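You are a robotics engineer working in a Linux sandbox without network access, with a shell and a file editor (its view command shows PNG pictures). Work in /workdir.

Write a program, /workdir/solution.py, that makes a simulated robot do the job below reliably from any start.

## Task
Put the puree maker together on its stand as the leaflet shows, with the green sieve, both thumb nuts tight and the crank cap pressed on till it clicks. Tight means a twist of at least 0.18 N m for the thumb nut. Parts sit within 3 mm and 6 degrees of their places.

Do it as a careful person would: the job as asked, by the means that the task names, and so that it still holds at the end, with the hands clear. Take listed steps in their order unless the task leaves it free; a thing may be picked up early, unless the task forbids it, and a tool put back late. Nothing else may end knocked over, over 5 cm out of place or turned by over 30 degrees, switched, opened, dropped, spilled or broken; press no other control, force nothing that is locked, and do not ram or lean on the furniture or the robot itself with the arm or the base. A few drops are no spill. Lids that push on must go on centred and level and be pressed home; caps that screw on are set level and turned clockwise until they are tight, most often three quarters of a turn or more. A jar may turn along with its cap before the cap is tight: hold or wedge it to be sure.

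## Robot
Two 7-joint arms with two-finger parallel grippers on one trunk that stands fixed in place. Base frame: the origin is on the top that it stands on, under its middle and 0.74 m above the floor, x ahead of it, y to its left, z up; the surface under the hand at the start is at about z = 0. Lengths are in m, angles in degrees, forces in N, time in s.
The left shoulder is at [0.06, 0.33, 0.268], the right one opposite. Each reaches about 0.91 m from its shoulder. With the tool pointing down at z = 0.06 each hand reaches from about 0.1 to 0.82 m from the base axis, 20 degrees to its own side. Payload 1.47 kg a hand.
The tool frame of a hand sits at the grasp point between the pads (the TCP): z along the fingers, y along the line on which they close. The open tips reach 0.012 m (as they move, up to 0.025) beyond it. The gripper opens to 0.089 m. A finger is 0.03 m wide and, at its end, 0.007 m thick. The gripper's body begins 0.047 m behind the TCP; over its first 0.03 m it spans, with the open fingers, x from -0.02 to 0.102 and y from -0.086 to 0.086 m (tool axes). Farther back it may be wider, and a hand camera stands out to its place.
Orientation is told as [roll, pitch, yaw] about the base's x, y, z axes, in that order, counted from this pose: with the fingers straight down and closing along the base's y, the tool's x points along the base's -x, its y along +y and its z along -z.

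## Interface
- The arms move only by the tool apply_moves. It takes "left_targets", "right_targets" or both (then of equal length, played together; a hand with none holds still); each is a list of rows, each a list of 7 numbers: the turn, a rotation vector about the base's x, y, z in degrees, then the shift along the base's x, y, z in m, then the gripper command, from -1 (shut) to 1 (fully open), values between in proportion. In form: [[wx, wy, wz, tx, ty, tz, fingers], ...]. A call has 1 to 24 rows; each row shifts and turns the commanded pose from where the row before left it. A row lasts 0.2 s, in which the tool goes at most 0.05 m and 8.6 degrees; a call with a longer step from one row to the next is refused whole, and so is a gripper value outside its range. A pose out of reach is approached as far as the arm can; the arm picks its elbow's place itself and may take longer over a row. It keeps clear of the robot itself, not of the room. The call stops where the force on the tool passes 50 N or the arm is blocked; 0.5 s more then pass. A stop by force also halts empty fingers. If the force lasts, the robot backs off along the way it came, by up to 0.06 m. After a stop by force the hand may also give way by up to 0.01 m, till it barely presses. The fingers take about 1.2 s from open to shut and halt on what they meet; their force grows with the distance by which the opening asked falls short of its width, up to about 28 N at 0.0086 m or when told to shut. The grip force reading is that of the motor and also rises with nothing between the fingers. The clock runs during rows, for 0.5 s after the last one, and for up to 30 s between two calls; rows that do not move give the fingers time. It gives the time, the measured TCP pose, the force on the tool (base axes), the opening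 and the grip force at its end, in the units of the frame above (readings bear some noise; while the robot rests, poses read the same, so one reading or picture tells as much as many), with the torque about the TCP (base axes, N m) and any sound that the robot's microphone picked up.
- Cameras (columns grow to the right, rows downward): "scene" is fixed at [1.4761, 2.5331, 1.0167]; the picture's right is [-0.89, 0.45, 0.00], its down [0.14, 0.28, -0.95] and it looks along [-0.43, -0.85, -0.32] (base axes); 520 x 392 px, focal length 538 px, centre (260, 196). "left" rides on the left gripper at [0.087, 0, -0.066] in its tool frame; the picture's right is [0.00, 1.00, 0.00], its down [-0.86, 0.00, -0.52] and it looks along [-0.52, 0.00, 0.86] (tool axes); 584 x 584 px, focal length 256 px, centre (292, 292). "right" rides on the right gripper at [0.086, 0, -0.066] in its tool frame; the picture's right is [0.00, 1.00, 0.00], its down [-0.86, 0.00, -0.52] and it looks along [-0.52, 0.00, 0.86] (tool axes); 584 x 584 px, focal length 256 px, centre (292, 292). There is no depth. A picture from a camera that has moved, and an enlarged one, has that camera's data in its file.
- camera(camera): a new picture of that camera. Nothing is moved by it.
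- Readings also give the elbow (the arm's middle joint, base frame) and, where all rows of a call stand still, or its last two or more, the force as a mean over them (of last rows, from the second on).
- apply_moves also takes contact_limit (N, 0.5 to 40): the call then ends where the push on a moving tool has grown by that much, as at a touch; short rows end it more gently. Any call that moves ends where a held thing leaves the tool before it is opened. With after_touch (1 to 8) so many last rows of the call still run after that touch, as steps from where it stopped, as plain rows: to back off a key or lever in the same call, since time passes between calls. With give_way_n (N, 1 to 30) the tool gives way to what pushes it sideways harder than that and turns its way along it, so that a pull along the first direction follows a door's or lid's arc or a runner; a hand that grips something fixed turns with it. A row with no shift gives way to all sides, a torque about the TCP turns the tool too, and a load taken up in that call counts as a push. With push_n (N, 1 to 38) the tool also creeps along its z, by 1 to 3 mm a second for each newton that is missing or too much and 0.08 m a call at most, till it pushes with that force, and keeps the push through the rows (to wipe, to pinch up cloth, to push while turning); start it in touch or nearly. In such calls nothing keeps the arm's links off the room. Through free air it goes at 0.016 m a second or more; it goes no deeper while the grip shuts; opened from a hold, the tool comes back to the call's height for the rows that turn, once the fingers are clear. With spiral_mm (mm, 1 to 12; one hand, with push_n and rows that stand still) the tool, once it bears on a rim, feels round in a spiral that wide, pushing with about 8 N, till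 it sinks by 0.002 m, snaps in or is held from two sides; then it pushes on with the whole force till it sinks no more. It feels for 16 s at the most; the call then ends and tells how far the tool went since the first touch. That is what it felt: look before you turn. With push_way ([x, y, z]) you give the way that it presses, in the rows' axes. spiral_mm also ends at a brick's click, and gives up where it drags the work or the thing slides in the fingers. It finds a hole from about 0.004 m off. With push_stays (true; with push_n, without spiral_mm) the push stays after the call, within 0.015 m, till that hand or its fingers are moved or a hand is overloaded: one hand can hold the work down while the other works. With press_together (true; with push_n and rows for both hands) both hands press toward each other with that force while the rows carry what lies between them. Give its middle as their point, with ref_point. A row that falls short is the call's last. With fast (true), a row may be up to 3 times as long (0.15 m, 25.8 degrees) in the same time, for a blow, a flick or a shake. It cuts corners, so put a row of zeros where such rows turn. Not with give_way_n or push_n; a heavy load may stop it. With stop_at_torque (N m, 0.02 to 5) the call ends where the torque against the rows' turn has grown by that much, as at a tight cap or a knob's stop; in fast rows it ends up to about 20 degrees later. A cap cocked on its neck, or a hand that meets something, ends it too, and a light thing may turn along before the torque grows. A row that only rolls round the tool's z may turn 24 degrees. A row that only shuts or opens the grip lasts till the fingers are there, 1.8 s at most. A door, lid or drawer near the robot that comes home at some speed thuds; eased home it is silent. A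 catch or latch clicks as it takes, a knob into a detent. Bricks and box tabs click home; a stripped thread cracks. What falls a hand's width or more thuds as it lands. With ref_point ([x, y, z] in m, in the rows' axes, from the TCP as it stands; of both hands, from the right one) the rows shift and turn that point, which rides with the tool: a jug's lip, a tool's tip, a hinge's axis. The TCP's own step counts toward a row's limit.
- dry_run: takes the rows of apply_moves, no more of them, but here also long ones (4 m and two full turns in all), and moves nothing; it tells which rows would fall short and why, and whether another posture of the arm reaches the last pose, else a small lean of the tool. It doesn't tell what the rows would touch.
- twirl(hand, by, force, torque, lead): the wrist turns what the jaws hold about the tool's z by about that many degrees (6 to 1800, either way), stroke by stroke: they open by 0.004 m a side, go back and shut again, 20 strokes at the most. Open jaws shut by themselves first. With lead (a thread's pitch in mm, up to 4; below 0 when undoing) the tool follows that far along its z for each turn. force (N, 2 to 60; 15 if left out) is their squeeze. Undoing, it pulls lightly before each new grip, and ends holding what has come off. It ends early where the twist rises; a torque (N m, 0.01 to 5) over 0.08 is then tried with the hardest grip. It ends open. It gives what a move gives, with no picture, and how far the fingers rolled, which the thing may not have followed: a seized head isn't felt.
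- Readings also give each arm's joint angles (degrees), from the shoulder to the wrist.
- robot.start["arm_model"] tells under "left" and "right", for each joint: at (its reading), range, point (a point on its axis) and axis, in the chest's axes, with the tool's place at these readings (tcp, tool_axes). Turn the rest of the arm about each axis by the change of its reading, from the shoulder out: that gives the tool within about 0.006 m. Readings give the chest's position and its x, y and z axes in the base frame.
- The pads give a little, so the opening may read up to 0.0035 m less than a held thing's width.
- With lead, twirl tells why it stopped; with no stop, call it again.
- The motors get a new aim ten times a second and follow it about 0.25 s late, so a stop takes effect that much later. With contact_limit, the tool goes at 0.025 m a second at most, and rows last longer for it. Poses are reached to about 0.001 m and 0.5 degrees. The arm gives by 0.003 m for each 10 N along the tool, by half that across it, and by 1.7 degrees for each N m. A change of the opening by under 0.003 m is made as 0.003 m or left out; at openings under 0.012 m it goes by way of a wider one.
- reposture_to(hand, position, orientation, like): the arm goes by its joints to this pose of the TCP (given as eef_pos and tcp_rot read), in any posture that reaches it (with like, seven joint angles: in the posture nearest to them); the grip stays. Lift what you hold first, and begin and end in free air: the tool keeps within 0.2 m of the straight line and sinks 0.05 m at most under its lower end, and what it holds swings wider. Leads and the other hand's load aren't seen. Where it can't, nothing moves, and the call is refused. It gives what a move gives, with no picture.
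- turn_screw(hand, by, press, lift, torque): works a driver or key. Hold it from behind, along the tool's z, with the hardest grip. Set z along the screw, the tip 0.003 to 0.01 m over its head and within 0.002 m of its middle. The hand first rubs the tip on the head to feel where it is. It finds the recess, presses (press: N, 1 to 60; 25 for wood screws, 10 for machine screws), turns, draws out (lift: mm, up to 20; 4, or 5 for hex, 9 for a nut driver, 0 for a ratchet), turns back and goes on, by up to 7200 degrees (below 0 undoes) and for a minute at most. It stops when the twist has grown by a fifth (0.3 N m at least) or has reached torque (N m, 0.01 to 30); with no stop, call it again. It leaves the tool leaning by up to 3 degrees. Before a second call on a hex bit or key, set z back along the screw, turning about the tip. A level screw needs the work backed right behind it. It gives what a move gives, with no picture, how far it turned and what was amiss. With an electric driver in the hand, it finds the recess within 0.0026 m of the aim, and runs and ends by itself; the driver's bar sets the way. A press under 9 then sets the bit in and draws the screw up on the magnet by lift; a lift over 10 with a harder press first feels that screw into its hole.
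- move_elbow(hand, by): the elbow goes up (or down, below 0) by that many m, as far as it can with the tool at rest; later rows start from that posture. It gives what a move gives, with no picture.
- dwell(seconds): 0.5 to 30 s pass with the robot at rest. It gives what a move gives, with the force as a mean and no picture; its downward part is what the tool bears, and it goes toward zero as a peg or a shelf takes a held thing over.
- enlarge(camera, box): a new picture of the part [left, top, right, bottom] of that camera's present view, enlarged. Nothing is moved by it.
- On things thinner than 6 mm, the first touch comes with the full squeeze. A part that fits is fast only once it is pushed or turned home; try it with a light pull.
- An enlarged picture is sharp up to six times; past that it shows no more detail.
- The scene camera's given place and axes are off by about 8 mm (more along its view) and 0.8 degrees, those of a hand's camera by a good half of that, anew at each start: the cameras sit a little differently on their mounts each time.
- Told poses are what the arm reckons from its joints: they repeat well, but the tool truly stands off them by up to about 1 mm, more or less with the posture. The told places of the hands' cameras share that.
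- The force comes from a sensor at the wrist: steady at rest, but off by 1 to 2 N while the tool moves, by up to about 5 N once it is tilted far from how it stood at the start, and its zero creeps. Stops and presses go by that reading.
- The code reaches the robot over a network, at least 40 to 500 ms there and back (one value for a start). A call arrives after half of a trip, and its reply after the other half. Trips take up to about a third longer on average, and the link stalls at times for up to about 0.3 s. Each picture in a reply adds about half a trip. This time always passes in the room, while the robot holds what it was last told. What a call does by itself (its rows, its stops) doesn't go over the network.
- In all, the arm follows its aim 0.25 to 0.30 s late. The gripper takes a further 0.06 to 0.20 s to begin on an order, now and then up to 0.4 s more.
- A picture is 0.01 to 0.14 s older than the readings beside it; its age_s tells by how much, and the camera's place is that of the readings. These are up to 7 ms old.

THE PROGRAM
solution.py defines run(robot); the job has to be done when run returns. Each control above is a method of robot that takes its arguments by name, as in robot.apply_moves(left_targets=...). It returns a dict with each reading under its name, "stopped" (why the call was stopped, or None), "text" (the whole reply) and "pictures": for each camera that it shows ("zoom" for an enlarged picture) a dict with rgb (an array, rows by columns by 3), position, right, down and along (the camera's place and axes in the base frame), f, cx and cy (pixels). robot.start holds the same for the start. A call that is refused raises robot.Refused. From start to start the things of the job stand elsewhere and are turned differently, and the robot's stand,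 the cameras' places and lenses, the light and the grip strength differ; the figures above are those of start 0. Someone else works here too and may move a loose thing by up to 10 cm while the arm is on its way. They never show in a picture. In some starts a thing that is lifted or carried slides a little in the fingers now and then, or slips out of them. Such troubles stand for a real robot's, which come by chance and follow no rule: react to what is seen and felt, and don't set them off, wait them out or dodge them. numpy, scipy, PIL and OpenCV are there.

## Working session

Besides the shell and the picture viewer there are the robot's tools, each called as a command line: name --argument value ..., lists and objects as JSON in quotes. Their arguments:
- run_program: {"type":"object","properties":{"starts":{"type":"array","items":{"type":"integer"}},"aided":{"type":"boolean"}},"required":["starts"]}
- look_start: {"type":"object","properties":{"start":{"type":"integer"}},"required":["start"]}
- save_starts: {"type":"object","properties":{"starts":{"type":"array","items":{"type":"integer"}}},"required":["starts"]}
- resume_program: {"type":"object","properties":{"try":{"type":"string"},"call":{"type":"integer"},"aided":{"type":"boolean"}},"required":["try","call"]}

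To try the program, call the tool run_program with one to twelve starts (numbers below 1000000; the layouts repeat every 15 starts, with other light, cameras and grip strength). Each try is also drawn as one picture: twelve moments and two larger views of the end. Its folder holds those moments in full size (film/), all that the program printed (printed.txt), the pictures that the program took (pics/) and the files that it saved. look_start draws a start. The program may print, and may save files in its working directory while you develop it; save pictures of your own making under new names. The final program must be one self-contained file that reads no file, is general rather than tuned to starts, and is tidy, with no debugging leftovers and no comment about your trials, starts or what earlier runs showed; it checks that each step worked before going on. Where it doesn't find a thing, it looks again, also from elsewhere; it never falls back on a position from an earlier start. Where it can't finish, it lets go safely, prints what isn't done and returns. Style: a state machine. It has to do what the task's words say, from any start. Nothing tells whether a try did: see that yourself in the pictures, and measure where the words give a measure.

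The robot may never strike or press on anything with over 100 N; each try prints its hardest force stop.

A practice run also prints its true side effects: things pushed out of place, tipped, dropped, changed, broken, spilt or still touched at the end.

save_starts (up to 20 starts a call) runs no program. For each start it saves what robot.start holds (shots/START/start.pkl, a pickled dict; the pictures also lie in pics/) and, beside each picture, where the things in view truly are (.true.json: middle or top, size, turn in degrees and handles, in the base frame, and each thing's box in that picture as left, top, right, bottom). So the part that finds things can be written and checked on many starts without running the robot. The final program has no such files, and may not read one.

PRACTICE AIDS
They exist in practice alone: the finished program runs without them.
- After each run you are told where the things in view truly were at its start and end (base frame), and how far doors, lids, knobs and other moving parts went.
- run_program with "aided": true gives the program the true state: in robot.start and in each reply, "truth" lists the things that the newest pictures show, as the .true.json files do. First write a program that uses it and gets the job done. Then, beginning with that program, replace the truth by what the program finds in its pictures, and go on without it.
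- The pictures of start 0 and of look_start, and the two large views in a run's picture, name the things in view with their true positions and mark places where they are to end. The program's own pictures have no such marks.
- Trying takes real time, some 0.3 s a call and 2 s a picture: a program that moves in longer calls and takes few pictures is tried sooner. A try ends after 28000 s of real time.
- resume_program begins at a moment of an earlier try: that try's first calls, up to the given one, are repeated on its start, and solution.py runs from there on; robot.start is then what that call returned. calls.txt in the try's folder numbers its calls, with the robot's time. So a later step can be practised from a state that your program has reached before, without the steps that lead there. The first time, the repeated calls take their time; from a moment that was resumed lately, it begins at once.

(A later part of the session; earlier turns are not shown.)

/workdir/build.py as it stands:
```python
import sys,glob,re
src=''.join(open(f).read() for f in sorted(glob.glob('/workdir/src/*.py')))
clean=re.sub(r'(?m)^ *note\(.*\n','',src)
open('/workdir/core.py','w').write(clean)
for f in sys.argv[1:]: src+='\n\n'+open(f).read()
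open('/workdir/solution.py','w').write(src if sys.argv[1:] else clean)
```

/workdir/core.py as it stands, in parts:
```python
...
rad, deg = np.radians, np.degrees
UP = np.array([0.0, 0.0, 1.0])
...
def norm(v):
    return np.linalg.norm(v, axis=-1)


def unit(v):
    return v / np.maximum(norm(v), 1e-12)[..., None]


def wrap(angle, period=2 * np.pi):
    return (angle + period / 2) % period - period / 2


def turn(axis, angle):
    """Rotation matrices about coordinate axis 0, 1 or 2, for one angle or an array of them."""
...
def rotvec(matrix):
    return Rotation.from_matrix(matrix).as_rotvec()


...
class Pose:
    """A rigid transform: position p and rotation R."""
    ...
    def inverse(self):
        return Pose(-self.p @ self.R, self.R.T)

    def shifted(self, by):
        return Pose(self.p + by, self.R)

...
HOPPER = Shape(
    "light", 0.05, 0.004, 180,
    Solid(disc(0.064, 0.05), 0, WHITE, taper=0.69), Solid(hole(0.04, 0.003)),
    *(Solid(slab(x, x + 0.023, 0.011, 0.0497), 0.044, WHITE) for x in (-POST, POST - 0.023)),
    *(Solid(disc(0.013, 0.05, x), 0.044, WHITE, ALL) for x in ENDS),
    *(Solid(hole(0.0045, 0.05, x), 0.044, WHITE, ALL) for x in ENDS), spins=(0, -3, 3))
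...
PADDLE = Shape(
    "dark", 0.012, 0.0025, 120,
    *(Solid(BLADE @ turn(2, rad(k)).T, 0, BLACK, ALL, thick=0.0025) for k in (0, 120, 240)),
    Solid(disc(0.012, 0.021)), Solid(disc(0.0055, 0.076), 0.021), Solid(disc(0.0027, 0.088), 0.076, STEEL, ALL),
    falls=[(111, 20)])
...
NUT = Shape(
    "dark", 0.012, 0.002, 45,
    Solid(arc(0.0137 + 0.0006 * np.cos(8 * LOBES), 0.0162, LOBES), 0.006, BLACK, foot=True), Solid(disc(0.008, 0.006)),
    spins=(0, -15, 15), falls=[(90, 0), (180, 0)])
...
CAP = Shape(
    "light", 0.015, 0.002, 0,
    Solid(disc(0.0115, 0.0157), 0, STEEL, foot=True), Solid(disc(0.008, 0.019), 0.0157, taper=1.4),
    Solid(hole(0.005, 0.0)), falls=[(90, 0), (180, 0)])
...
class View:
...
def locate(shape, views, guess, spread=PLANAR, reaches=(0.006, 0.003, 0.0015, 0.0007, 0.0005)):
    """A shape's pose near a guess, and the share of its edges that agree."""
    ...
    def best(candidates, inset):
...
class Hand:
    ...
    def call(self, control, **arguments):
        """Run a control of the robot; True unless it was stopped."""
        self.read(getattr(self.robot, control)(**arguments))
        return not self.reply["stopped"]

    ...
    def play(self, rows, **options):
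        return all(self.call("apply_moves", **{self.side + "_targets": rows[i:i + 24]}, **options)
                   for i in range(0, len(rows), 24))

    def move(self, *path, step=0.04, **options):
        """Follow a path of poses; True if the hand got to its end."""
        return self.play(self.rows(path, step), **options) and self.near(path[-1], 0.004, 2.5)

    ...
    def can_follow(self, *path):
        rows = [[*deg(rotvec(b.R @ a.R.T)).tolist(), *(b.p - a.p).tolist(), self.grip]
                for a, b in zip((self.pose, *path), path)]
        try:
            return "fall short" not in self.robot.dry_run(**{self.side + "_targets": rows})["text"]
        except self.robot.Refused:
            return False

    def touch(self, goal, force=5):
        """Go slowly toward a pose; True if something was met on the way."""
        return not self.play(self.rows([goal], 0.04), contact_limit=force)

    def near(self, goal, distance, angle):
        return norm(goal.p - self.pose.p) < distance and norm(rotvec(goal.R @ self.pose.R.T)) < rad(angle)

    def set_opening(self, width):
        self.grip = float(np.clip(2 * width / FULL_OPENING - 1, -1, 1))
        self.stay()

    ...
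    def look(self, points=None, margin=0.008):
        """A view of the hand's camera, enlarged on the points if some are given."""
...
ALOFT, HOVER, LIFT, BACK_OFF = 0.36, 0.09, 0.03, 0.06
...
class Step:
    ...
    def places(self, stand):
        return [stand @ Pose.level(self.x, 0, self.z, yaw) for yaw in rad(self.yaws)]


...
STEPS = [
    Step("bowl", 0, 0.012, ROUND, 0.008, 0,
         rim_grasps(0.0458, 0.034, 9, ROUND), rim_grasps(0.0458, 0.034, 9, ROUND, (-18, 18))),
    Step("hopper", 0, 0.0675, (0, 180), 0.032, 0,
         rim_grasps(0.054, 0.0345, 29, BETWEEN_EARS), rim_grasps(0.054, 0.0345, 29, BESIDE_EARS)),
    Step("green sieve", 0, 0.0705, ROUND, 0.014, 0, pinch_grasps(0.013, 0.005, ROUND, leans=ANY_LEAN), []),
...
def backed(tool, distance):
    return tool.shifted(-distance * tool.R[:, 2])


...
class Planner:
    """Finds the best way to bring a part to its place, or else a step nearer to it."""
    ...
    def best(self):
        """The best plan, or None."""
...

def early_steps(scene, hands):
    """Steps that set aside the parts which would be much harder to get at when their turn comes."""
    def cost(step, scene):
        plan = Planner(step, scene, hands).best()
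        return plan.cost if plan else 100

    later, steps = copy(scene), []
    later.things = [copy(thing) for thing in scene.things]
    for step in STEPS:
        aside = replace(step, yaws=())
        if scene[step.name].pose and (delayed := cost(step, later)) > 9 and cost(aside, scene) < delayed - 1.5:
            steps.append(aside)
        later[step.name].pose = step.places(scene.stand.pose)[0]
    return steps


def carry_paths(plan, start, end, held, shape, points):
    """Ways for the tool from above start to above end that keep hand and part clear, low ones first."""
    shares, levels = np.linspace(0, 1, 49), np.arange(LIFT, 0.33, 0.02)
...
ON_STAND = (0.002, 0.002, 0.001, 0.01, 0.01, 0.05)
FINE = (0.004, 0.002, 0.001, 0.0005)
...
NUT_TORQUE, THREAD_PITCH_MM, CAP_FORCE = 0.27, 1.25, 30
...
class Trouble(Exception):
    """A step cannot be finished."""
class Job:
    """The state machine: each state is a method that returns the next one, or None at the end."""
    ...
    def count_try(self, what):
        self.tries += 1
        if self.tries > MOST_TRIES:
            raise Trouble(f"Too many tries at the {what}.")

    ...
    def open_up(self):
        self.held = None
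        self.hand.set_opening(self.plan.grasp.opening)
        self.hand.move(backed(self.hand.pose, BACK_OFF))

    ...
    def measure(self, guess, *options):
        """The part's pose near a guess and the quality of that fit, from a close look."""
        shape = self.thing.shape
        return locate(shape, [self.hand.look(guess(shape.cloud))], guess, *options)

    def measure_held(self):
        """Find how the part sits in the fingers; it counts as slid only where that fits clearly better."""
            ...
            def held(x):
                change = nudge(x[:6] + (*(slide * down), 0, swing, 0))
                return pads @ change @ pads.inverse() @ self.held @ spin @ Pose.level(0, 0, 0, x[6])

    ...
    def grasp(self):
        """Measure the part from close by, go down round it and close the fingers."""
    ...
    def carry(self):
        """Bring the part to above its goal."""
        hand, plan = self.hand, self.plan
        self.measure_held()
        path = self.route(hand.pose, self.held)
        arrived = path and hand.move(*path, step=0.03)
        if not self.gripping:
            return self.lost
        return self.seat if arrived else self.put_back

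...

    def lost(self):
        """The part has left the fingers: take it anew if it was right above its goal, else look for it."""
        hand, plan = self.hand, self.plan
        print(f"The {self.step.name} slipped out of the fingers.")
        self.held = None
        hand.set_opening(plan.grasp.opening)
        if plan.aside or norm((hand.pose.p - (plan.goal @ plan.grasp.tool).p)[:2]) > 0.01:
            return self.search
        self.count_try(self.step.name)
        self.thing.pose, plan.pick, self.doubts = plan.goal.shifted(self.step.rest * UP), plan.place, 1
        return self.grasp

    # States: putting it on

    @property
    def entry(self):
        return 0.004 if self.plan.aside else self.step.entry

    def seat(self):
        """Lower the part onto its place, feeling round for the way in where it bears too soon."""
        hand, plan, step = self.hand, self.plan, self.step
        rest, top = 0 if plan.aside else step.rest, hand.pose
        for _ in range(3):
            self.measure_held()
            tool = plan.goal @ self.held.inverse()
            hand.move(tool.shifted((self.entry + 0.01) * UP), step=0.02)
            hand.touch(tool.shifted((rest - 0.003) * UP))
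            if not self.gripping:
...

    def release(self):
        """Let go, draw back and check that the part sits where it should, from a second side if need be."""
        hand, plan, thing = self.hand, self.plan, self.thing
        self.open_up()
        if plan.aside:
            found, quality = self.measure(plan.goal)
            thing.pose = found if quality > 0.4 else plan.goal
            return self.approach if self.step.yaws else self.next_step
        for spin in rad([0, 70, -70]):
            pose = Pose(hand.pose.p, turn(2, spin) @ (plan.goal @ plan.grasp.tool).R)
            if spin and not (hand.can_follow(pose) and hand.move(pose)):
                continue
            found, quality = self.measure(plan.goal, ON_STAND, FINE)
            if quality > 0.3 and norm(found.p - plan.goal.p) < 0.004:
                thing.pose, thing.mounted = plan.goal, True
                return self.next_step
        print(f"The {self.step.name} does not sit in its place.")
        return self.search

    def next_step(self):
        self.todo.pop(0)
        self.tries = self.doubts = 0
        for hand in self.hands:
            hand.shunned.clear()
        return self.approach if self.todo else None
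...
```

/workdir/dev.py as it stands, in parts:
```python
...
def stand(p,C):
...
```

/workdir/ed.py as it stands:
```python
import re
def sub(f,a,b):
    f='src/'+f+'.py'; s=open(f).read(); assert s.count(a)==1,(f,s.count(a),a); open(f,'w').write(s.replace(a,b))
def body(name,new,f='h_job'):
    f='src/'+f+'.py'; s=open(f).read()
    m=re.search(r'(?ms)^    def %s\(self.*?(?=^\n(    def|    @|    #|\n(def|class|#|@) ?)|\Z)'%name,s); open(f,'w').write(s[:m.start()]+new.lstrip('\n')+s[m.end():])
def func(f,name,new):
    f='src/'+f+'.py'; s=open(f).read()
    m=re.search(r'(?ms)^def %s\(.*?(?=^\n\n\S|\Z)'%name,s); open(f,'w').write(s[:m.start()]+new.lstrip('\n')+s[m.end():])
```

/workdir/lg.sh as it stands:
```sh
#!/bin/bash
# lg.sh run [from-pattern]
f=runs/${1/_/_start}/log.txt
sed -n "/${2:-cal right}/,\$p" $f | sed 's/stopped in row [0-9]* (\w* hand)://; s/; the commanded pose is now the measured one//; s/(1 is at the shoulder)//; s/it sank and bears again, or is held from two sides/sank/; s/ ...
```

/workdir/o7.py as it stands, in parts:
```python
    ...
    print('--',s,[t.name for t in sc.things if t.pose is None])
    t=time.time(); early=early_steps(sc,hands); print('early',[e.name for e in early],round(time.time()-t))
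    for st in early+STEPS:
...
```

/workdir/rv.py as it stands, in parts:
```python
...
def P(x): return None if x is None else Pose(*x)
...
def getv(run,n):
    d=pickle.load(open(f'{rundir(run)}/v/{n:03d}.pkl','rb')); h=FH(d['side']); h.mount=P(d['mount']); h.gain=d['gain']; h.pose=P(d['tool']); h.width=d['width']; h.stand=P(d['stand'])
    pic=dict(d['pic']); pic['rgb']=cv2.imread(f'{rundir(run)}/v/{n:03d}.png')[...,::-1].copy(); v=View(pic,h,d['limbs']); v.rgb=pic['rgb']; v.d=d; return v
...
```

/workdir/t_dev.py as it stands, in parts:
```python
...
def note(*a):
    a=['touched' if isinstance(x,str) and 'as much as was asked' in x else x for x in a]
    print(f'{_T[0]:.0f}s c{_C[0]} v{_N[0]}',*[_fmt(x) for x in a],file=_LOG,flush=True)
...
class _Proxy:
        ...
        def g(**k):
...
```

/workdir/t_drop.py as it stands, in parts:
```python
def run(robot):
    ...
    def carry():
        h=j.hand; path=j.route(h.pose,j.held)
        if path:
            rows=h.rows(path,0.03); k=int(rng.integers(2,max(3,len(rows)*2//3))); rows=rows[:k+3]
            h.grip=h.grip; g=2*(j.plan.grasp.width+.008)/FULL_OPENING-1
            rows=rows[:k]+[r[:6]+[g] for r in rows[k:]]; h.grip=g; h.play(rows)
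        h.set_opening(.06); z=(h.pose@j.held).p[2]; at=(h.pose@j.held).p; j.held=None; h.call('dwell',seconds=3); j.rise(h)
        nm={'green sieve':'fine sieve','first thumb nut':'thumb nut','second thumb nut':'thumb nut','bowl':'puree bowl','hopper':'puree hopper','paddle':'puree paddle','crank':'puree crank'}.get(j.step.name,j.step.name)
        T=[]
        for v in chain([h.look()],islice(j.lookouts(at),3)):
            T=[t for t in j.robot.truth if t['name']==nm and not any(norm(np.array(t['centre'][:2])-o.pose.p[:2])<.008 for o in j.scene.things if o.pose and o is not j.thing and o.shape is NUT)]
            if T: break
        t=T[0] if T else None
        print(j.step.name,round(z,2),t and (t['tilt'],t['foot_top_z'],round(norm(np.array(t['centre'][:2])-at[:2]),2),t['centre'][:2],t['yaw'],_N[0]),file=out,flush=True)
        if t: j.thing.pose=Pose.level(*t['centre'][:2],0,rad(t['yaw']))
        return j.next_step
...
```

```bash
cd /workdir && cp -r src tmp/src_v5 && python3 - <<'E'
from ed import *
body('lost','''
    def lost(self):
        """The part has left the fingers: feel for it at its place if it was right above that, else look for it."""
        hand, plan = self.hand, self.plan
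        print(f"The {self.step.name} slipped out of the fingers.")
        note("  LOST", hand.pose.p, hand.width)
        self.held = None
        hand.set_opening(plan.grasp.opening)
        above = norm((hand.pose.p - (plan.goal @ plan.grasp.tool).p)[:2]) < 0.01
        return self.retake if above and not plan.aside else self.search

    def retake(self):
        """Draw out a part that lies loose at its place, to put it on afresh."""
        hand, plan = self.hand, self.plan
        self.count_try(self.step.name)
        tool = plan.goal.shifted(self.step.rest * UP) @ plan.grasp.tool
        if hand.move(backed(tool, BACK_OFF)):
            hand.touch(tool)
            hand.set_opening(0)
        note("  RETAKE", tool.inverse()(hand.pose.p) * 1000, hand.width)
        if not self.gripping:
            self.open_up()
            return self.search
        self.held = plan.grasp.tool.inverse()
        hand.move(hand.pose.shifted((self.entry + 0.012) * UP), step=0.01)
        return self.put_back if self.gripping else self.lost
''')
body('release','''
    def release(self):
        """Let go, draw back and check that the part sits where it should, from further sides if need be."""
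        hand, plan, thing = self.hand, self.plan, self.thing
        self.open_up()
        if plan.aside:
            found, quality = self.measure(plan.goal)
            thing.pose = found if quality > 0.4 else plan.goal
            return self.approach if self.step.yaws else self.next_step
        views = []
        for spin in rad([0, 70, -70]):
            pose = Pose(hand.pose.p, turn(2, spin) @ (plan.goal @ plan.grasp.tool).R)
            if spin and not (hand.can_follow(pose) and hand.move(pose)):
                continue
            views.append(hand.look(plan.goal(thing.shape.cloud)))
            found, quality = locate(thing.shape, views, plan.goal, ON_STAND, FINE)
            note("  check", plan.goal.inverse()(found.p) * 1000, deg(rotvec(plan.goal.R.T @ found.R)), quality)
            if quality > 0.3 and norm(found.p - plan.goal.p) < 0.004:
                thing.pose, thing.mounted = plan.goal, True
                return self.next_step
        if thing.shape in (NUT, CAP):
            raise Trouble(f"The {self.step.name} is fast, but not seen in its place.")
        return self.retake
''')
func('g_plan','early_steps','''
def early_steps(scene, hands):
    """Steps that set aside the parts which, even if a little nearer to the stand, would get hard to take."""
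    def cost(step, scene):
        plan = Planner(step, scene, hands).best()
        return plan.cost if plan else 100

    later, steps = copy(scene), []
    later.things = [copy(thing) for thing in scene.things]
    for step in STEPS:
        aside, thing = replace(step, yaws=()), later[step.name]
        if thing.pose:
            thing.pose = thing.pose.shifted(0.008 * unit(scene.stand.pose.p - thing.pose.p))
            if (delayed := cost(step, later)) > 9 and cost(aside, scene) < delayed - 1.5:
                steps.append(aside)
        thing.pose = step.places(scene.stand.pose)[0]
    return steps
''')
E
python3 build.py && cat > tmp/x.py <<'E'
import sys; sys.path.insert(0,'.')
from rv import *
np.set_printoptions(precision=1)
vs=[getv('016_9',n) for n in (43,44,45)]; g=P(vs[0].d['goal'])
for k in (1,2,3):
    f,q=locate(HOPPER,vs[:k],g,ON_STAND,FINE); print(k,g.inverse()(f.p)*1e3,deg(rotvec(g.R.T@f.R)),q)
E
python3 tmp/x.py; python3 o7.py 0 1 2 3 4 5 6 > tmp/o7a.txt & python3 o7.py 7 8 9 10 11 13 14 > tmp/o7b.txt; wait; cat tmp/o7a.txt tmp/o7b.txt | cut -c1-150
```

```text
1 [-1.6  0.8 -0.5] [-0.1 -0.1 -0.3] 0.16494845360824742
2 [-0.7  0.1  0. ] [-0.3 -0.4 -0.6] 0.26865671641791045
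3 [-1.   0.2 -0.5] [-0.1 -0.3 -0.7] 0.25274725274725274
-- 0 []
early ['paddle', 'second thumb nut'] 10
paddle       r   6.6 clr  25  59 lean 13 [64. 44. 11. 82.  5. 61. 60.] [ 46.  31.   1. 101.   4.  60.  15.] 1.4s ASIDE
second thumb r  10.2 clr   6  39 lean 0 [  74.   24.    2.  121.   -2.   35. -105.] [  78.    6.   -6.  150.    1.   25. -110.] 1.7s ASIDE
crank        r   8.0 clr  32  43 lean 24 [ 41.  26.  44. 126.   3.  49.  55.] [ 41.  18.  14. 126.  13.  56.  30.] 1.9s ASIDE
-- 1 []
early ['green sieve'] 5
green sieve  l   6.6 clr  38  69 lean 13 [-61.  42. -14.  94.  -1.  36.  50.] [-66.  63. -11.  57.   0.  53.  50.] 1.6s ASIDE
green sieve  r   4.4 clr  54   8 lean 13 [-16. -15.   2. 169.   1.  39.   0.] [ 28. -15.   4. 153.   2.  55.   0.] 0.8s 
crank cap    r   6.4 clr  18  70 lean 13 [ 29.  15.   1. 133.  -0.  45.   0.] [ 75.  14.   0. 134.  -0.  45.   0.] 1.5s ASIDE
-- 2 []
early [] 2
bridge bar   l   5.5 clr   7  18 lean 0 [-121.    1.   41.  157.   -1.   22.  -35.] [-26. -29.   4. 159.   2.  51. -70.] 0.0s 
-- 3 []
early ['second thumb nut'] 8
second thumb l   6.6 clr  14  57 lean 13 [-67.   7.  14. 145.   4.  41.  15.] [-57.  15.   7. 133.   3.  45.  15.] 1.6s ASIDE
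green sieve  l   4.4 clr 100  10 lean 0 [ 83. -13.   5. 171.   3.  22. -35.] [ 17. -82. -61. 173. -60.  86. -35.] 0.4s 
bridge bar   l   9.2 clr  15  42 lean 13 [-112.  -18.   -2.  172.    9.   37.   20.] [-73.  28.  -2. 114.  -7.  50. -25.] 1.4s ASIDE
-- 4 []
early ['first thumb nut'] 4
first thumb  l   8.1 clr  21  25 lean 24 [-58.  54. -21.  74.  -7.  61. -70.] [ -26.   42.  -25.  104.   -3.   20. -130.] 0.9s ASIDE
green sieve  l   5.1 clr  39   8 lean 13 [-59.  24. -23. 125.  -7.  32.  90.] [-46.  26. -16. 106.  -8.  45.  80.] 0.8s 
-- 5 []
early ['second thumb nut', 'crank cap'] 9
second thumb l   6.4 clr  11  58 lean 0 [  -2.  -14.    2.  172.    1.   22. -120.] [  15.  -10.    5.  168.    2.   22. -140.] 0.7s ASIDE
crank cap    l   9.0 clr  10  22 lean 24 [-35.  20.  -7. 125.   4.  59.   0.] [-62.   9.  -6. 142. -10.  52. -15.] 1.3s ASIDE
first thumb  l   8.0 clr  10  68 lean 13 [-22.  17.  -1. 129.   2.  46.   5.] [-11.  19.  10. 127.   2.  46.  20.] 1.6s ASIDE
crank        l   6.7 clr  39  41 lean 13 [-85. -16.   9. 167.   1.  42. -10.] [-69.  22.   5. 119.   1.  52.  10.] 1.8s ASIDE
-- 6 []
early ['second thumb nut'] 4
second thumb l   6.6 clr  16  25 lean 13 [-60.  32. -14. 113.  -7.  29.  60.] [-58.  21. -21. 131.  -9.  22.  65.] 1.2s ASIDE
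green sieve  r   5.8 clr  30   8 lean 13 [107. -21.   9. 175. -12.  35. 140.] [ 29. -18.  10. 156.  -9.  50. 135.] 0.7s 
second thumb l   6.3 clr  31  19 lean 0 [-55.  26. -28. 123.  21.  36. -30.] [-61.  39.  -1.  74.   1.  67. -25.] 0.3s 
-- 7 []
early ['first thumb nut', 'crank cap'] 6
first thumb  l   5.9 clr  16  23 lean 0 [ -75.   44.    3.   88.   -2.   49. -115.] [-49.  48.  -1.  80.   1.  52. -95.] 1.6s ASIDE
crank cap    r  11.7 clr   6  57 lean 24 [  7.  21.   5. 124.   4.  59.  10.] [ -3.  25.   2. 117.  -2.  62.   0.] 1.1s ASIDE
-- 8 []
early [] 4
green sieve  l   7.5 clr  52   8 lean 13 [ 10. -65.  77. 173.  65.  76. -40.] [-60. -23.   5. 161.  -8.  53. -35.] 1.1s 
bridge bar   l   9.4 clr  20  31 lean 24 [-52.  35. -27. 110. -13.  43. 110.] [-42.  52. -23.  82.  -9.  45.  85.] 1.0s ASIDE
-- 9 []
early ['crank'] 7
crank        r   6.7 clr  19  30 lean 13 [62. 39. 13. 95.  7. 47. 85.] [ 49.  23.   7. 118.   8.  49.  35.] 1.4s ASIDE
first thumb  r   6.9 clr  21  22 lean 13 [ 36.  30.  15. 114.  10.  35.  90.] [ 68.  13.  -2. 136.   7.  44.  15.] 1.5s ASIDE
crank cap    l   8.0 clr  29  31 lean 24 [-45.  34. -33. 116. -11.  36. -80.] [-42.  26. -12. 117.  -5.  60. -20.] 1.4s ASIDE
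-- 10 []
early [] 4
first thumb  l   7.1 clr  12  55 lean 13 [-35.  11.  -5. 139.   8.  42.  15.] [  5.  13.  -1. 135.   9.  43.  20.] 1.1s ASIDE
second thumb r   7.1 clr  16  29 lean 13 [103. -10. -25. 166.  18.  27.  60.] [ 36.  16.  15. 135.  15.  35.  60.] 1.3s ASIDE
-- 11 []
early ['second thumb nut'] 4
second thumb r   8.1 clr  23  30 lean 24 [52. 45. 25. 94. 10. 38. 95.] [ 64.  15.  -2. 132.   9.  56.  10.] 1.2s ASIDETraceback (most recent call last):
  File "/workdir/o7.py", line 11, in <module>
    sc=layout(s); hands=[FH(k) for k in ARMS]
  File "/workdir/o7.py", line 5, in layout
    sc=pickle.load(open('tmp/layouts.pkl','rb'))[s]; S=Scene([a.shoulder[:2] for a in ARMS.values()]); S.leaflet=Pose(*sc['leaflet'])
       ~~~~~~~~~~~~~~~~~~~~~~~~~~~~~~~~~~~~~~~~~^^^
KeyError: 13
```

```bash
cd /workdir && python3 - <<'E'
from ed import *
sub('h_job','if quality > 0.3 and norm(found.p - plan.goal.p) < 0.004:','if quality > (0.3 if thing.shape is PADDLE else 0.4) and norm(found.p - plan.goal.p) < 0.004:')
E
grep -B9 -A7 'put back' runs/016_start2/log.txt | cut -c1-250; grep -c 'put back' runs/01[1-6]*/log.txt | grep -v ':0'
```

```text
1291s c579 v123   LOST [0.40 0.0985 0.0976] 0.0601
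1295s c583 v124   search [0.40 0.09 0.0115]
1316s c592 v127   EXAMINE 3 0.93 0 0 [0.39 0.09 0.00] 0.00
1316s c592 v127   TRUTH (((0.39, 0.0910, 0.0100), 0, 148.0))
1330s c598 v128 CRANK CAP right cost 0.67  0 [55 29 -3 113 3 38 95] [63 24 2 94 -1 63 95] ()
1333s c602 v129   hover [0.71 -0.35] 0.00 1.00
1339s c605 v130   down [-0.23 -0.39] -0.0000 0.95
1342s c608 v131   held 0.0229 0.78 [0.09 1.6 0.13] [-0.13 0.25 -0.04] 2
1347s c610 v131   carried False 0.0300 [4 -2 -4 -4 2 6 -1]
1347s c610 v131   put back
1347s c611 v132   held 0.0229 0.57 [0.01 0.01 -0.00] [0.08 0.13 0.00] 8
1352s c613 v132   carried True 0.19 [5 -3 -5 0 3 4 -2]
1352s c614 v133   held 0.0229 0.79 [0.04 -0.00 -0.02] [-0.04 0.12 0.00] 2
1356s c616 v133   touch [0.23 0.61 0.07] [0.70 -0.10 0.40]
1373s c627 v135 CRANK CAP left cost 0.66  0 [-36 11 1 142 0 27 10] [-31 -35 2 157 1 59 15] ()
1377s c631 v136   hover [-0.29 0.27] 0.00 1.00
1382s c634 v137   down [-0.23 -0.13] 0.00 1.00
runs/011_start16/log.txt:1
runs/011_start18/log.txt:1
runs/012_start22/log.txt:2
runs/016_start2/log.txt:1
```

```bash
cd /workdir && python3 - <<'E'
from ed import *
sub('h_job','''        arrived = path and hand.move(*path, step=0.03)
        note("  carried", arrived,''','''        if path:
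            hand.move(*path, step=0.03)
        note("  carried", path and hand.near(path[-1], 0.004, 2.5),''')
sub('h_job','return self.seat if arrived else self.put_back','return self.seat if path and hand.near(path[-1], 0.01, 5) else self.put_back')
E
cat > t_miss.py <<'E'
_seat=Job.seat; _missed=set(); _rng2=np.random.default_rng(int(_os.getpid()))
def _seat2(j):
    h=j.hand
    if j.plan.aside or j.step.name in _missed: return _seat(j)
    _missed.add(j.step.name); j.measure_held(); a=_rng2.uniform(0,7)
    off={'bowl':.006,'green sieve':.005}.get(j.step.name,.0025)
    tool=(j.plan.goal@j.held.inverse()).shifted(off*np.array([np.cos(a),np.sin(a),0]))
    h.move(tool.shifted((j.entry+.01)*UP),step=.02); h.touch(tool.shifted(j.step.rest*UP),3)
    note('MISS',j.step.name,(h.pose.p-tool.p)*1e3)
    if j.thing.shape in(NUT,CAP): h.set_opening(j.plan.grasp.opening); return j.lost
    return j.release
Job.seat=_seat2
_rel=Job.release
def _rel2(j):
    h=j.hand
    if j.thing.shape is NUT and not j.plan.aside:
        h.set_opening(0); h.call('dwell',seconds=.5); t0=h.reply[h.side+'_ft_torque'][2]; out=[]; y0=h.pose.yaw
        way=-1 if j.step.name.startswith('first') else 1
        for i in range(14):
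            h.play([[0,0,way*(1 if i<8 else 2),0,0,0,-1]]+[[0,0,0,0,0,0,-1]]*2); tq=h.reply[h.side+'_ft_torque'][2]-t0
            out.append(f'{deg(wrap(h.pose.yaw-y0)):.1f}:{tq:.2f}')
            if abs(tq)>.4: break
        note('TWIST',way,' '.join(out))
        if way>0: h.call('twirl',hand=h.side,by=360,force=15,torque=NUT_TORQUE,lead=THREAD_PITCH_MM)
    return _rel(j)
Job.release=_rel2
E
python3 build.py t_dev.py t_miss.py
```

```text
(no output)
```

run_program --starts '[0,9,12]' --aided true

```text
start 0: the program ran to its end; ended at 1475 s after 763 calls; force stops 0; side effects: none; picture: runs/017_start0/film.png
truly, at the start (base frame, m): puree bowl middle [0.314, 0.38, 0.026], turned -173.0 degrees; puree hopper middle [0.495, 0.289, 0.025], turned -141.0 degrees; fine sieve middle [0.417, 0.519, 0.009], turned -38.0 degrees; puree paddle middle [0.209, 0.256, 0.044], turned 144.0 degrees; bridge bar middle [0.276, -0.131, 0.008], turned -47.0 degrees; puree crank middle [0.057, 0.093, 0.02], turned 144.0 degrees; thumb nut middle [0.299, 0.061, 0.009], turned -39.0 degrees; thumb nut middle [0.175, 0.153, 0.009], turned -40.0 degrees; crank cap middle [0.135, 0.118, 0.01], turned 51.0 degrees; leaflet middle [0.555, -0.036, 0.133], turned -141.0 degrees
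truly, at the end (base frame, m): puree bowl middle [0.311, 0.192, 0.042], turned 157.0 degrees; puree hopper middle [0.307, 0.194, 0.093], turned 45.0 degrees; fine sieve middle [0.307, 0.194, 0.08], turned -98.0 degrees; puree paddle middle [0.308, 0.195, 0.118], turned 105.0 degrees; bridge bar middle [0.307, 0.194, 0.126], turned 45.0 degrees; puree crank middle [0.28, 0.201, 0.156], turned 165.0 degrees; thumb nut middle [0.368, 0.255, 0.134], turned -17.0 degrees; thumb nut middle [0.247, 0.134, 0.134], turned -59.0 degrees; crank cap middle [0.329, 0.176, 0.083], turned 66.0 degrees
The first thumb nut slipped out of the fingers.
The second thumb nut slipped out of the fingers.
The crank cap slipped out of the fingers.
The crank cap was not found.
Not done: crank cap.

start 9: the program ran to its end; ended at 1655 s after 853 calls; force stops 0; side effects: none; picture: runs/017_start9/film.png
truly, at the start (base frame, m): puree bowl middle [0.271, 0.357, 0.026], turned -111.0 degrees; puree hopper middle [0.52, 0.219, 0.025], turned -134.0 degrees; fine sieve middle [0.43, 0.538, 0.009], turned 97.0 degrees; puree paddle middle [0.206, -0.066, 0.044], turned -91.0 degrees; bridge bar middle [0.342, -0.072, 0.008], turned 58.0 degrees; puree crank middle [0.177, 0.228, 0.02], turned 57.0 degrees; thumb nut middle [0.15, 0.129, 0.009], turned -106.0 degrees; thumb nut middle [0.371, 0.105, 0.009], turned 117.0 degrees; crank cap middle [0.116, -0.202, 0.01], turned 38.0 degrees; leaflet middle [0.595, -0.032, 0.133], turned -134.0 degrees
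truly, at the end (base frame, m): puree bowl middle [0.309, 0.194, 0.038], turned -163.0 degrees; puree hopper middle [0.308, 0.194, 0.093], turned 45.0 degrees; fine sieve middle [0.308, 0.194, 0.08], turned 42.0 degrees; puree paddle middle [0.308, 0.192, 0.118], turned -15.0 degrees; bridge bar middle [0.308, 0.194, 0.126], turned 45.0 degrees; puree crank middle [0.282, 0.201, 0.156], turned 165.0 degrees; thumb nut middle [0.247, 0.134, 0.134], turned 37.0 degrees; thumb nut middle [0.368, 0.255, 0.134], turned 103.0 degrees; crank cap middle [0.33, 0.18, 0.087], turned 137.0 degrees
The first thumb nut slipped out of the fingers.
The second thumb nut slipped out of the fingers.
The crank cap slipped out of the fingers.
The crank cap was not found.
Not done: crank cap.

start 12: the program ran to its end; ended at 1488 s after 729 calls; force stops 0; side effects: none; picture: runs/017_start12/film.png
truly, at the start (base frame, m): puree bowl middle [0.171, -0.224, 0.026], turned -139.0 degrees; puree hopper middle [0.277, -0.023, 0.025], turned 75.0 degrees; fine sieve middle [0.091, -0.11, 0.009], turned -56.0 degrees; puree paddle middle [0.488, -0.23, 0.044], turned 4.0 degrees; bridge bar middle [0.382, -0.445, 0.008], turned 128.0 degrees; puree crank middle [0.597, -0.309, 0.02], turned 166.0 degrees; thumb nut middle [0.415, -0.159, 0.009], turned -42.0 degrees; thumb nut middle [0.311, -0.312, 0.009], turned 122.0 degrees; crank cap middle [0.697, -0.269, 0.01], turned 32.0 degrees; leaflet middle [0.569, 0.013, 0.133], turned -44.0 degrees
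truly, at the end (base frame, m): puree bowl middle [0.304, -0.188, 0.042], turned -123.0 degrees; puree hopper middle [0.3, -0.187, 0.093], turned 135.0 degrees; puree paddle middle [0.302, -0.186, 0.118], turned 74.0 degrees; bridge bar middle [0.301, -0.187, 0.126], turned 135.0 degrees; puree crank middle [0.293, -0.213, 0.156], turned -106.0 degrees; thumb nut middle [0.24, -0.127, 0.134], turned -47.0 degrees; thumb nut middle [0.361, -0.248, 0.134], turned 158.0 degrees; crank cap middle [0.319, -0.162, 0.085], turned -37.0 degrees
The first thumb nut slipped out of the fingers.
The second thumb nut slipped out of the fingers.
The crank cap slipped out of the fingers.
The crank cap was not found.
Not done: crank cap.
```

```bash
cd /workdir && for s in 0 9 12; do echo == $s; grep -E 'MISS|RETAKE|TWIST|check|SPIRAL|put back|missing|shun|REFUSED|stopped in' runs/017_start$s/log.txt | sed 's/; the commanded pose is now the measured one//' | cut -d' ' -f3- | cut -c1-190; done
```

```text
== 0
v14 missing () early (paddle, second thumb nut)
v15   shun pick
v16   shun pick
v17   shun pick
v18   shun pick
v20   shun pick
v21   shun pick
v40 MISS bowl [-0.09 0.11 6.1]
v41   check [3.9 0.82 0.10] [-0.36 0.07 -0.0000] 0.46
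v42   check [1.6 -0.08 -0.75] [-0.28 -0.21 -0.0000] 0.41
v51 MISS hopper [0.11 1.0 28.8]
v52   check [0.37 0.00 -0.28] [-0.02 -0.11 -0.09] 0.32
v53   check [0.55 1.9 -2.9] [1.1 -0.10 -0.29] 0.37
v54   check [0.48 0.23 -0.27] [1.5 -0.28 0.34] 0.46
v59 MISS green sieve [0.42 -0.60 15.3]
v60   check [-3.0 -3.8 0.85] [-0.03 -0.03 -0.0000] 0.37
v61   check [0.64 -3.5 -3.5] [1.5 0.73 0.0000] 0.19
v62   check [-0.06 -0.80 -1.7] [0.14 -1.5 -0.0000] 0.13
v62   RETAKE [-0.57 0.00 -9.8] 0.0128
v62   put back
v71   check [1.5 0.08 -0.50] [-0.48 1.3 -0.0000] 0.69
v76 MISS paddle [0.06 0.12 0.49]
v77   check [-2.3 0.26 1.0] [0.28 -0.28 -0.68] 0.47
v82 MISS bridge bar [-0.08 -0.53 26.1]
v83   check [0.34 -0.63 0.82] [0.07 -0.53 0.01] 0.69
v88 MISS first thumb nut [0.09 -0.23 17.0]
v88   RETAKE [1.0 0.13 0.76] 0.0077
v105 TWIST -1 15.7:0.17 14.7:0.30 31.7:0.22 30.5:0.28 29.7:0.28 24.9:0.26 -6.4:0.34 -7.5:0.32 -18.3:0.35 -19.9:0.43
v106   check [-0.20 -0.08 -0.36] [-0.23 -0.11 13.1] 0.96
v111 MISS second thumb nut [0.01 -1.2 16.1]
v111   RETAKE [-0.44 0.67 -0.84] 0.0269
v111   put back
v119    * apply_moves stopped in row 4 (right hand): it sank and bears again, or is held from two sides {'the right tool went since the first touch': [0.0003, -0.001, -0.0086]}
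v119   SPIRAL [1.2 -0.97 0.24] [0.20 0.30 0.30]
v119 TWIST 1 16.2:-0.14 16.9:-0.23 36.3:-0.16 44.0:-0.19 45.1:-0.20 39.4:-0.16 40.3:-0.27 41.3:-0.07 43.7:-0.23 45.7:-0.13 47.6:-0.15 49.5:-0.11 51.5:-0.12 53.4:-0.09
v120   check [-0.28 -0.39 -1.3] [0.21 -0.08 16.1] 0.87
v131 MISS crank [1.0 -0.68 0.20]
v132   check [1.0 1.2 0.77] [0.26 0.50 -0.99] 0.62
v137 MISS crank cap [0.07 0.32 14.5]
v137   RETAKE [-0.28 0.38 -3.0] 0.00
== 9
v14 missing () early (crank)
v15   shun pick
v16   shun pick
v27 MISS bowl [0.21 -0.44 5.9]
v28   check [1.2 -4.1 0.02] [0.04 0.09 -0.0000] 0.39
v29   check [2.6 -6.2 2.4] [-2.9 -0.76 -0.0000] 0.44
v30   check [3.2 -7.0 3.6] [-5.5 -1.9 -0.0000] 0.82
v30   RETAKE [0.42 0.46 -0.06] 0.0068
v30   put back
v39   check [1.6 1.1 -0.31] [0.53 -0.20 0.0000] 1.00
v44 MISS hopper [-0.97 0.52 28.2]
v45   check [0.44 2.0 -0.66] [-0.13 -0.32 1.5] 0.28
v46   check [-1.4 0.00 0.76] [0.03 0.45 -0.01] 0.30
v47   check [-1.7 0.27 0.30] [-0.15 0.65 0.23] 0.30
v47   RETAKE [-1.2 -4.2 -1.7] 0.0050
v47   put back
v57   check [-0.58 -0.30 0.49] [-0.31 -0.10 0.18] 0.81
v62 MISS green sieve [0.18 0.34 16.6]
v63   check [2.4 -1.0 -0.16] [-0.15 0.13 0.0000] 0.20
v64   check [-1.6 3.9 -4.2] [0.07 1.1 -0.0000] 0.05
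v65   check [1.7 0.57 0.31] [0.34 0.39 -0.0000] 0.09
v65   RETAKE [-0.23 -0.21 -10.0] 0.0133
v65   put back
v74   check [-1.3 1.9 -1.1] [-0.82 -1.7 0.0000] 0.67
v80 MISS paddle [0.43 0.71 1.1]
v81   check [-1.7 -1.5 -0.10] [-0.10 -0.10 0.46] 0.44
v86 MISS bridge bar [-0.73 1.0 25.3]
v87   check [0.45 -0.60 0.32] [0.03 0.33 -0.00] 0.77
v98 MISS first thumb nut [-0.14 0.33 17.2]
v98   RETAKE [-0.09 0.66 -0.24] 0.0076
v114 REFUSED reposture_to it found no way there; nothing moved
v123   SPIRAL [0.36 2.3 -1.2] [-1.9 -4.1 9.5]
v123 TWIST -1 -23.4:0.16 4.1:0.29 -17.9:0.32 -27.7:0.35 -2.5:0.32 -11.8:0.34 -19.3:0.36 -28.2:0.39 -15.8:0.41
v124   check [0.29 -0.28 0.40] [-0.16 -0.26 12.3] 0.89
v129 MISS second thumb nut [-0.56 0.55 17.2]
v129   RETAKE [-0.09 0.29 0.16] 0.0072
v137 TWIST 1 0.7:-0.21 29.7:-0.23 30.8:-0.21 31.8:-0.28 32.6:-0.24 34.0:-0.15 34.8:-0.35 63.7:-0.14 65.8:-0.22 40.0:-0.23 78.9:-0.09 44.1:-0.17 46.0:-0.23 84.8:-0.09
v138   check [0.66 0.06 -0.24] [-0.17 0.24 -22.7] 0.96
v143 MISS crank [-0.08 -0.45 9.8]
v144   check [0.63 -0.38 0.35] [0.47 -0.74 -0.22] 0.27
v145   check [0.65 -0.10 -0.65] [-0.62 -1.2 -1.3] 0.18
v146   check [0.68 -0.35 2.2] [0.22 -0.25 -0.53] 0.17
v146   RETAKE [0.41 -0.04 -0.68] 0.0248
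v146   put back
v155   check [-1.0 -0.02 -0.08] [-0.16 1.9 -0.18] 0.73
v166 MISS crank cap [-0.34 0.09 12.6]
v166   RETAKE [0.27 -0.94 -2.7] 0.00
v177 REFUSED reposture_to it found no way there; nothing moved
v177 REFUSED reposture_to it found no way there; nothing moved
== 12
v14 missing (crock) early (second thumb nut)
v25 MISS bowl [0.60 -1.0 6.2]
v26   check [4.4 -0.64 -0.53] [0.00 -0.02 0.0000] 0.39
v27   check [4.8 -1.1 0.36] [-0.87 -0.46 -0.0000] 0.45
v28   check [3.5 -0.80 -0.36] [-1.3 -1.4 -0.0000] 0.43
v33 MISS hopper [0.70 0.16 29.2]
v34   check [0.06 -0.77 -1.3] [-0.41 0.02 2.2] 0.43
v34 REFUSED reposture_to it found no way there; nothing moved
v34 REFUSED reposture_to it found no way there; nothing moved
v34   shun pick
v34 REFUSED reposture_to it found no way there; nothing moved
v34 REFUSED reposture_to it found no way there; nothing moved
v34   shun pick
v34 REFUSED reposture_to it found no way there; nothing moved
v34 REFUSED reposture_to it found no way there; nothing moved
v34   shun pick
v34 REFUSED reposture_to it found no way there; nothing moved
v34 REFUSED reposture_to it found no way there; nothing moved
v34   shun pick
v34 REFUSED reposture_to it found no way there; nothing moved
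v34 REFUSED reposture_to it found no way there; nothing moved
v34   shun pick
v39 MISS green sieve [-0.24 -1.1 16.1]
v40   check [-0.56 4.6 -1.5] [-0.13 -1.5 -0.0000] 0.63
v41   check [0.06 1.5 0.21] [2.8 -2.8 0.0000] 0.43
v50 MISS paddle [-0.04 0.02 0.60]
v51   check [1.0 1.8 0.75] [-0.39 -0.07 -0.68] 0.56
v56 MISS bridge bar [0.19 -0.44 24.1]
v57   check [0.17 -0.06 0.08] [-0.01 -0.32 0.06] 0.34
v58   check [-0.20 0.19 0.26] [0.32 -0.43 -0.12] 0.42
v69 MISS first thumb nut [0.46 -0.95 17.1]
v69   RETAKE [-0.39 0.26 0.76] 0.0077
v94   SPIRAL [1.2 1.7 -0.12] [-0.10 0.10 0.50]
v94 TWIST -1 -3.7:0.18 -4.8:0.18 -9.1:0.22 -8.8:0.27 -19.0:0.22 -14.7:0.20 -24.9:0.17 -16.6:0.26 -27.8:0.18 -34.4:0.15 -26.6:0.15 -47.3:0.14 -27.6:0.09 -34.4:0.13
v95   check [0.77 0.26 0.16] [-0.30 0.17 -2.1] 0.96
v100 MISS second thumb nut [0.56 0.06 17.5]
v100   RETAKE [-0.08 -0.60 1.2] 0.0077
v117 TWIST 1 9.4:-0.05 12.3:-0.13 11.0:-0.28 14.1:-0.12 24.1:-0.18 12.5:-0.15 15.1:-0.10 25.3:-0.19 18.1:-0.23 22.2:-0.23 32.8:-0.14 26.2:-0.14 28.2:-0.13 30.4:-0.15
v118   check [-0.32 -0.10 0.31] [-0.05 -0.02 -21.8] 0.90
v123 MISS crank [0.17 0.53 0.52]
v124   check [-0.12 -0.75 -0.36] [-0.06 1.7 -4.9] 0.82
v130 MISS crank cap [0.75 -1.0 12.6]
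v130   RETAKE [0.18 0.41 0.62] 0.0079
```

```bash
cd /workdir && ./lg.sh 017_0 missing 260 | head -34; ./lg.sh 017_9 missing 260 | head -10;  ./lg.sh 017_12 'MISS hopper' 200 | head -24
```

```text
63s c43 v14 missing () early (paddle, second thumb nut)
101s c53 v15 PADDLE right cost 6.5 aside 13 [62 31 13 107 4 33 -45] [38 36 9 99 6 37 -50] ()
101s c54 v15    * dry right hand would fall short: row 1, 2, 3, 4 (row 1: the arm would meet the other arm; short by 0.162 m and 0.0 degrees; no clear posture reaches the last pose f
101s c54 v15   shun pick
107s c57 v16 PADDLE right cost 6.5 aside 13 [60 40 14 90 5 54 75] [37 45 9 80 7 60 70] ()
107s c58 v16    * dry right hand would fall short: row 4 (row 4: the arm would meet the other arm; short by 0.013 m and 0.0 degrees; no clear posture reaches the last pose from here;
107s c58 v16   shun pick
112s c61 v17 PADDLE right cost 6.5 aside 13 [58 33 16 104 4 37 120] [34 38 13 95 5 42 115] ()
112s c62 v17    * dry right hand would fall short: row 4 (row 4: the arm would meet the other arm; short by 0.009 m and 0.0 degrees; no clear posture reaches the last pose from here;
112s c62 v17   shun pick
120s c65 v18 PADDLE right cost 6.5 aside 13 [64 42 10 85 6 60 -120] [34 49 16 74 -1 65 -120] ()
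120s c66 v18    * dry right hand would fall short: row 1, 2, 3, 4 (row 1: the arm would meet the other arm; short by 0.157 m and 0.0 degrees; no clear posture reaches the last pose f
120s c66 v18   shun pick
134s c73 v19 PADDLE left cost 7.8 aside 24 [-19 -20 -6 165 -4 58 0] [-58 12 -1 130 -6 62 -10] ()
137s c77 v20   hover [0.21 -0.75] 0.28 0.38
137s c77 v20   shun pick
159s c87 v21 PADDLE right cost 8.4 aside 13 [73 29 3 111 1 28 -10] [63 -4 2 158 -5 12 10] ()
159s c88 v21    * dry right hand would fall short: row 1, 2, 3, 4 (row 1: the arm would meet the other arm; short by 0.181 m and 0.0 degrees; another posture of the arm reaches the l
159s c88 v21   shun pick
174s c95 v22 PADDLE left cost 8.5 aside 24 [-44 -31 41 170 8 55 140] [-31 22 -18 118 -13 58 140] ()
176s c99 v23   hover [-1.3 -0.46] -0.10 0.82
182s c102 v24   down [-0.21 -0.43] -0.08 0.57
184s c105 v25   held 0.0122 0.72 [0.17 -0.06 -0.17] [-0.05 -0.12 0.00] 2
189s c107 v25   carried True 0.0500 [-29 -5 32 -2 -10 10 6]
189s c108 v26   held 0.0122 0.72 [0.07 0.15 -0.17] [-0.02 -0.09 -0.18] 2
192s c110 v26   touch [-0.42 -0.03 0.46] [0.30 1.9 1.00]
213s c122 v28 SECOND THUMB NUT right cost 8.7 aside 0 [79 24 -3 122 2 34 65] [52 22 -3 124 2 33 70] ()
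216s c126 v29   hover [-0.44 -0.26] -2.8 0.73
221s c128 v29   blocked [0.43 1.1 -6.5] [-0.45 -0.01 0.12] [-0.10 0.20 1.2]
231s c135 v30 SECOND THUMB NUT right cost 8.8 aside 0 [79 24 -2 122 2 34 -110] [47 22 2 124 -1 33 -130] ()
234s c139 v31   hover [-3.0 -1.3] 18.1 0.68
239s c142 v32   down [0.31 0.76] 0.16 0.69
241s c145 v33   held 0.0288 1.00 [-0.47 1.4 -0.43] [-0.08 -0.26 -0.13] 4
246s c147 v33   carried True 0.0500 [22 -3 -22 0 12 4 -8]
64s c43 v14 missing () early (crank)
101s c53 v15 CRANK right cost 6.9 aside 13 [60 38 15 97 5 46 85] [70 17 7 127 2 49 15] ()
101s c54 v15    * dry right hand would fall short: row 4 (row 4: the arm would meet the other arm; short by 0.037 m and 0.0 degrees; no clear posture reaches the last pose from here;
101s c54 v15   shun pick
108s c57 v16 CRANK right cost 7.5 aside 13 [62 32 13 110 3 29 -45] [49 6 26 150 16 14 -45] ()
108s c58 v16    * dry right hand would fall short: row 1, 2, 3, 4 (row 1: the arm would meet the other arm; short by 0.203 m and 2.0 degrees; no clear posture reaches the last pose f
108s c58 v16   shun pick
125s c65 v17 CRANK left cost 7.9 aside 24 [-32 -18 1 169 0 54 0] [-69 9 -4 139 9 56 10] ()
128s c69 v18   hover [0.01 0.72] 0.00 0.92
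132s c72 v19   down [-0.73 -0.28] 0.42 0.89
190s c125 v33 MISS hopper [0.70 0.16 29.2]
192s c128 v34   check [0.06 -0.77 -1.3] [-0.41 0.02 2.2] 0.43
206s c135 v34 REFUSED reposture_to it found no way there; nothing moved
216s c140 v34 REFUSED reposture_to it found no way there; nothing moved
216s c140 v34   shun pick
216s c141 v34 REFUSED reposture_to it found no way there; nothing moved
228s c146 v34 REFUSED reposture_to it found no way there; nothing moved
228s c146 v34   shun pick
228s c147 v34 REFUSED reposture_to it found no way there; nothing moved
242s c152 v34 REFUSED reposture_to it found no way there; nothing moved
242s c152 v34   shun pick
242s c153 v34 REFUSED reposture_to it found no way there; nothing moved
255s c158 v34 REFUSED reposture_to it found no way there; nothing moved
255s c158 v34   shun pick
255s c159 v34 REFUSED reposture_to it found no way there; nothing moved
269s c164 v34 REFUSED reposture_to it found no way there; nothing moved
269s c164 v34   shun pick
283s c170 v35 GREEN SIEVE right cost 4.3  0 [26 -54 78 172 73 56 65] [29 -25 2 165 1 41 60] ()
285s c174 v36   hover [-0.07 0.76] -0.0000 1.00
291s c177 v37   down [-0.09 0.59] 0.0000 0.81
294s c180 v38   held 0.0128 1.00 [-0.87 0.35 0.00] [0.00 0.11 0.01] 2
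298s c182 v38   carried True 0.03 [2 -12 -3 -10 -2 22 1]
298s c183 v39   held 0.0128 1.00 [-0.03 0.01 0.04] [0.05 -0.08 0.00] 2
301s c185 v39 MISS green sieve [-0.24 -1.1 16.1]
```

```bash
cd /workdir && cat o23.py; python3 o23.py 011 012 013 014 015 016; grep -n twirl runs/017_start12/calls.txt | cut -c1-200; grep -n twirl runs/017_start0/calls.txt | cut -c1-200
```

```text
import sys,glob,re,numpy as np
R={}
for f in sorted(sum([glob.glob(f'runs/{r}_*/log.txt') for r in sys.argv[1].split(',')],[])):
    step=''
    for l in open(f):
        t=l.split(None,3)[3] if len(l.split())>3 else ''
        m=re.match(r'([A-Z ]+) (left|right) cost (\S+) (\S*)',t)
        if m: step=m[1].replace('FIRST ','').replace('SECOND ',''); aside=m[4] in('aside','FALLEN'); sp=0
        x=[float(a) for a in re.findall(r'-?\d+\.?\d*',t)]; tag=f.split('/')[1].replace('_start','_')+':'+l.split()[2][1:]
        if t.startswith('check'): R.setdefault((step,'q'),[]).append((x[-1],tag)); R.setdefault((step,'d'),[]).append((np.linalg.norm(x[:3]),tag))
        if t.startswith('twirl'): tw=x[2]
        if t.startswith('check') and 'NUT' in step: R.setdefault((step,'z'),[]).append((tw,tag))
        if t.startswith('press'): R.setdefault((step,'z'),[]).append((x[2],tag)); R.setdefault((step,'F'),[]).append((np.linalg.norm(x[3:6]),tag))
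        if t.startswith('touch [') and not aside and x[2]<2: R.setdefault((step,'touch'),[]).append((x[2],tag))
        if t.startswith('SPIRAL'): R.setdefault((step,'spiral'),[]).append((x[2],tag))
for k,v in sorted(R.items()):
    v.sort(); print(k,len(v),' '.join(f'{a:.2f}' for a in np.percentile([a for a,_ in v],[10,50,90])),'| lo',*[f'{a:.2f}@{t}' for a,t in v[:2]],'| hi',*[f'{a:.1f}@{t}' for a,t in v[-2:]])
465:465 837.3 s twirl
466:466 899.4 s twirl
467:467 934.4 s twirl
601:601 1210.0 s twirl
602:602 1271.6 s twirl
603:603 1295.7 s twirl
620:620 1327.7 s twirl
474:474 785.2 s twirl
475:475 848.2 s twirl
476:476 874.2 s twirl
549:549 1024.3 s twirl
550:550 1086.4 s twirl
551:551 1120.7 s twirl
568:568 1152.7 s twirlTraceback (most recent call last):
  File "/workdir/o23.py", line 12, in <module>
    if t.startswith('check') and 'NUT' in step: R.setdefault((step,'z'),[]).append((tw,tag))
                                                                                    ^^
NameError: name 'tw' is not defined. Did you mean: 't'?
```

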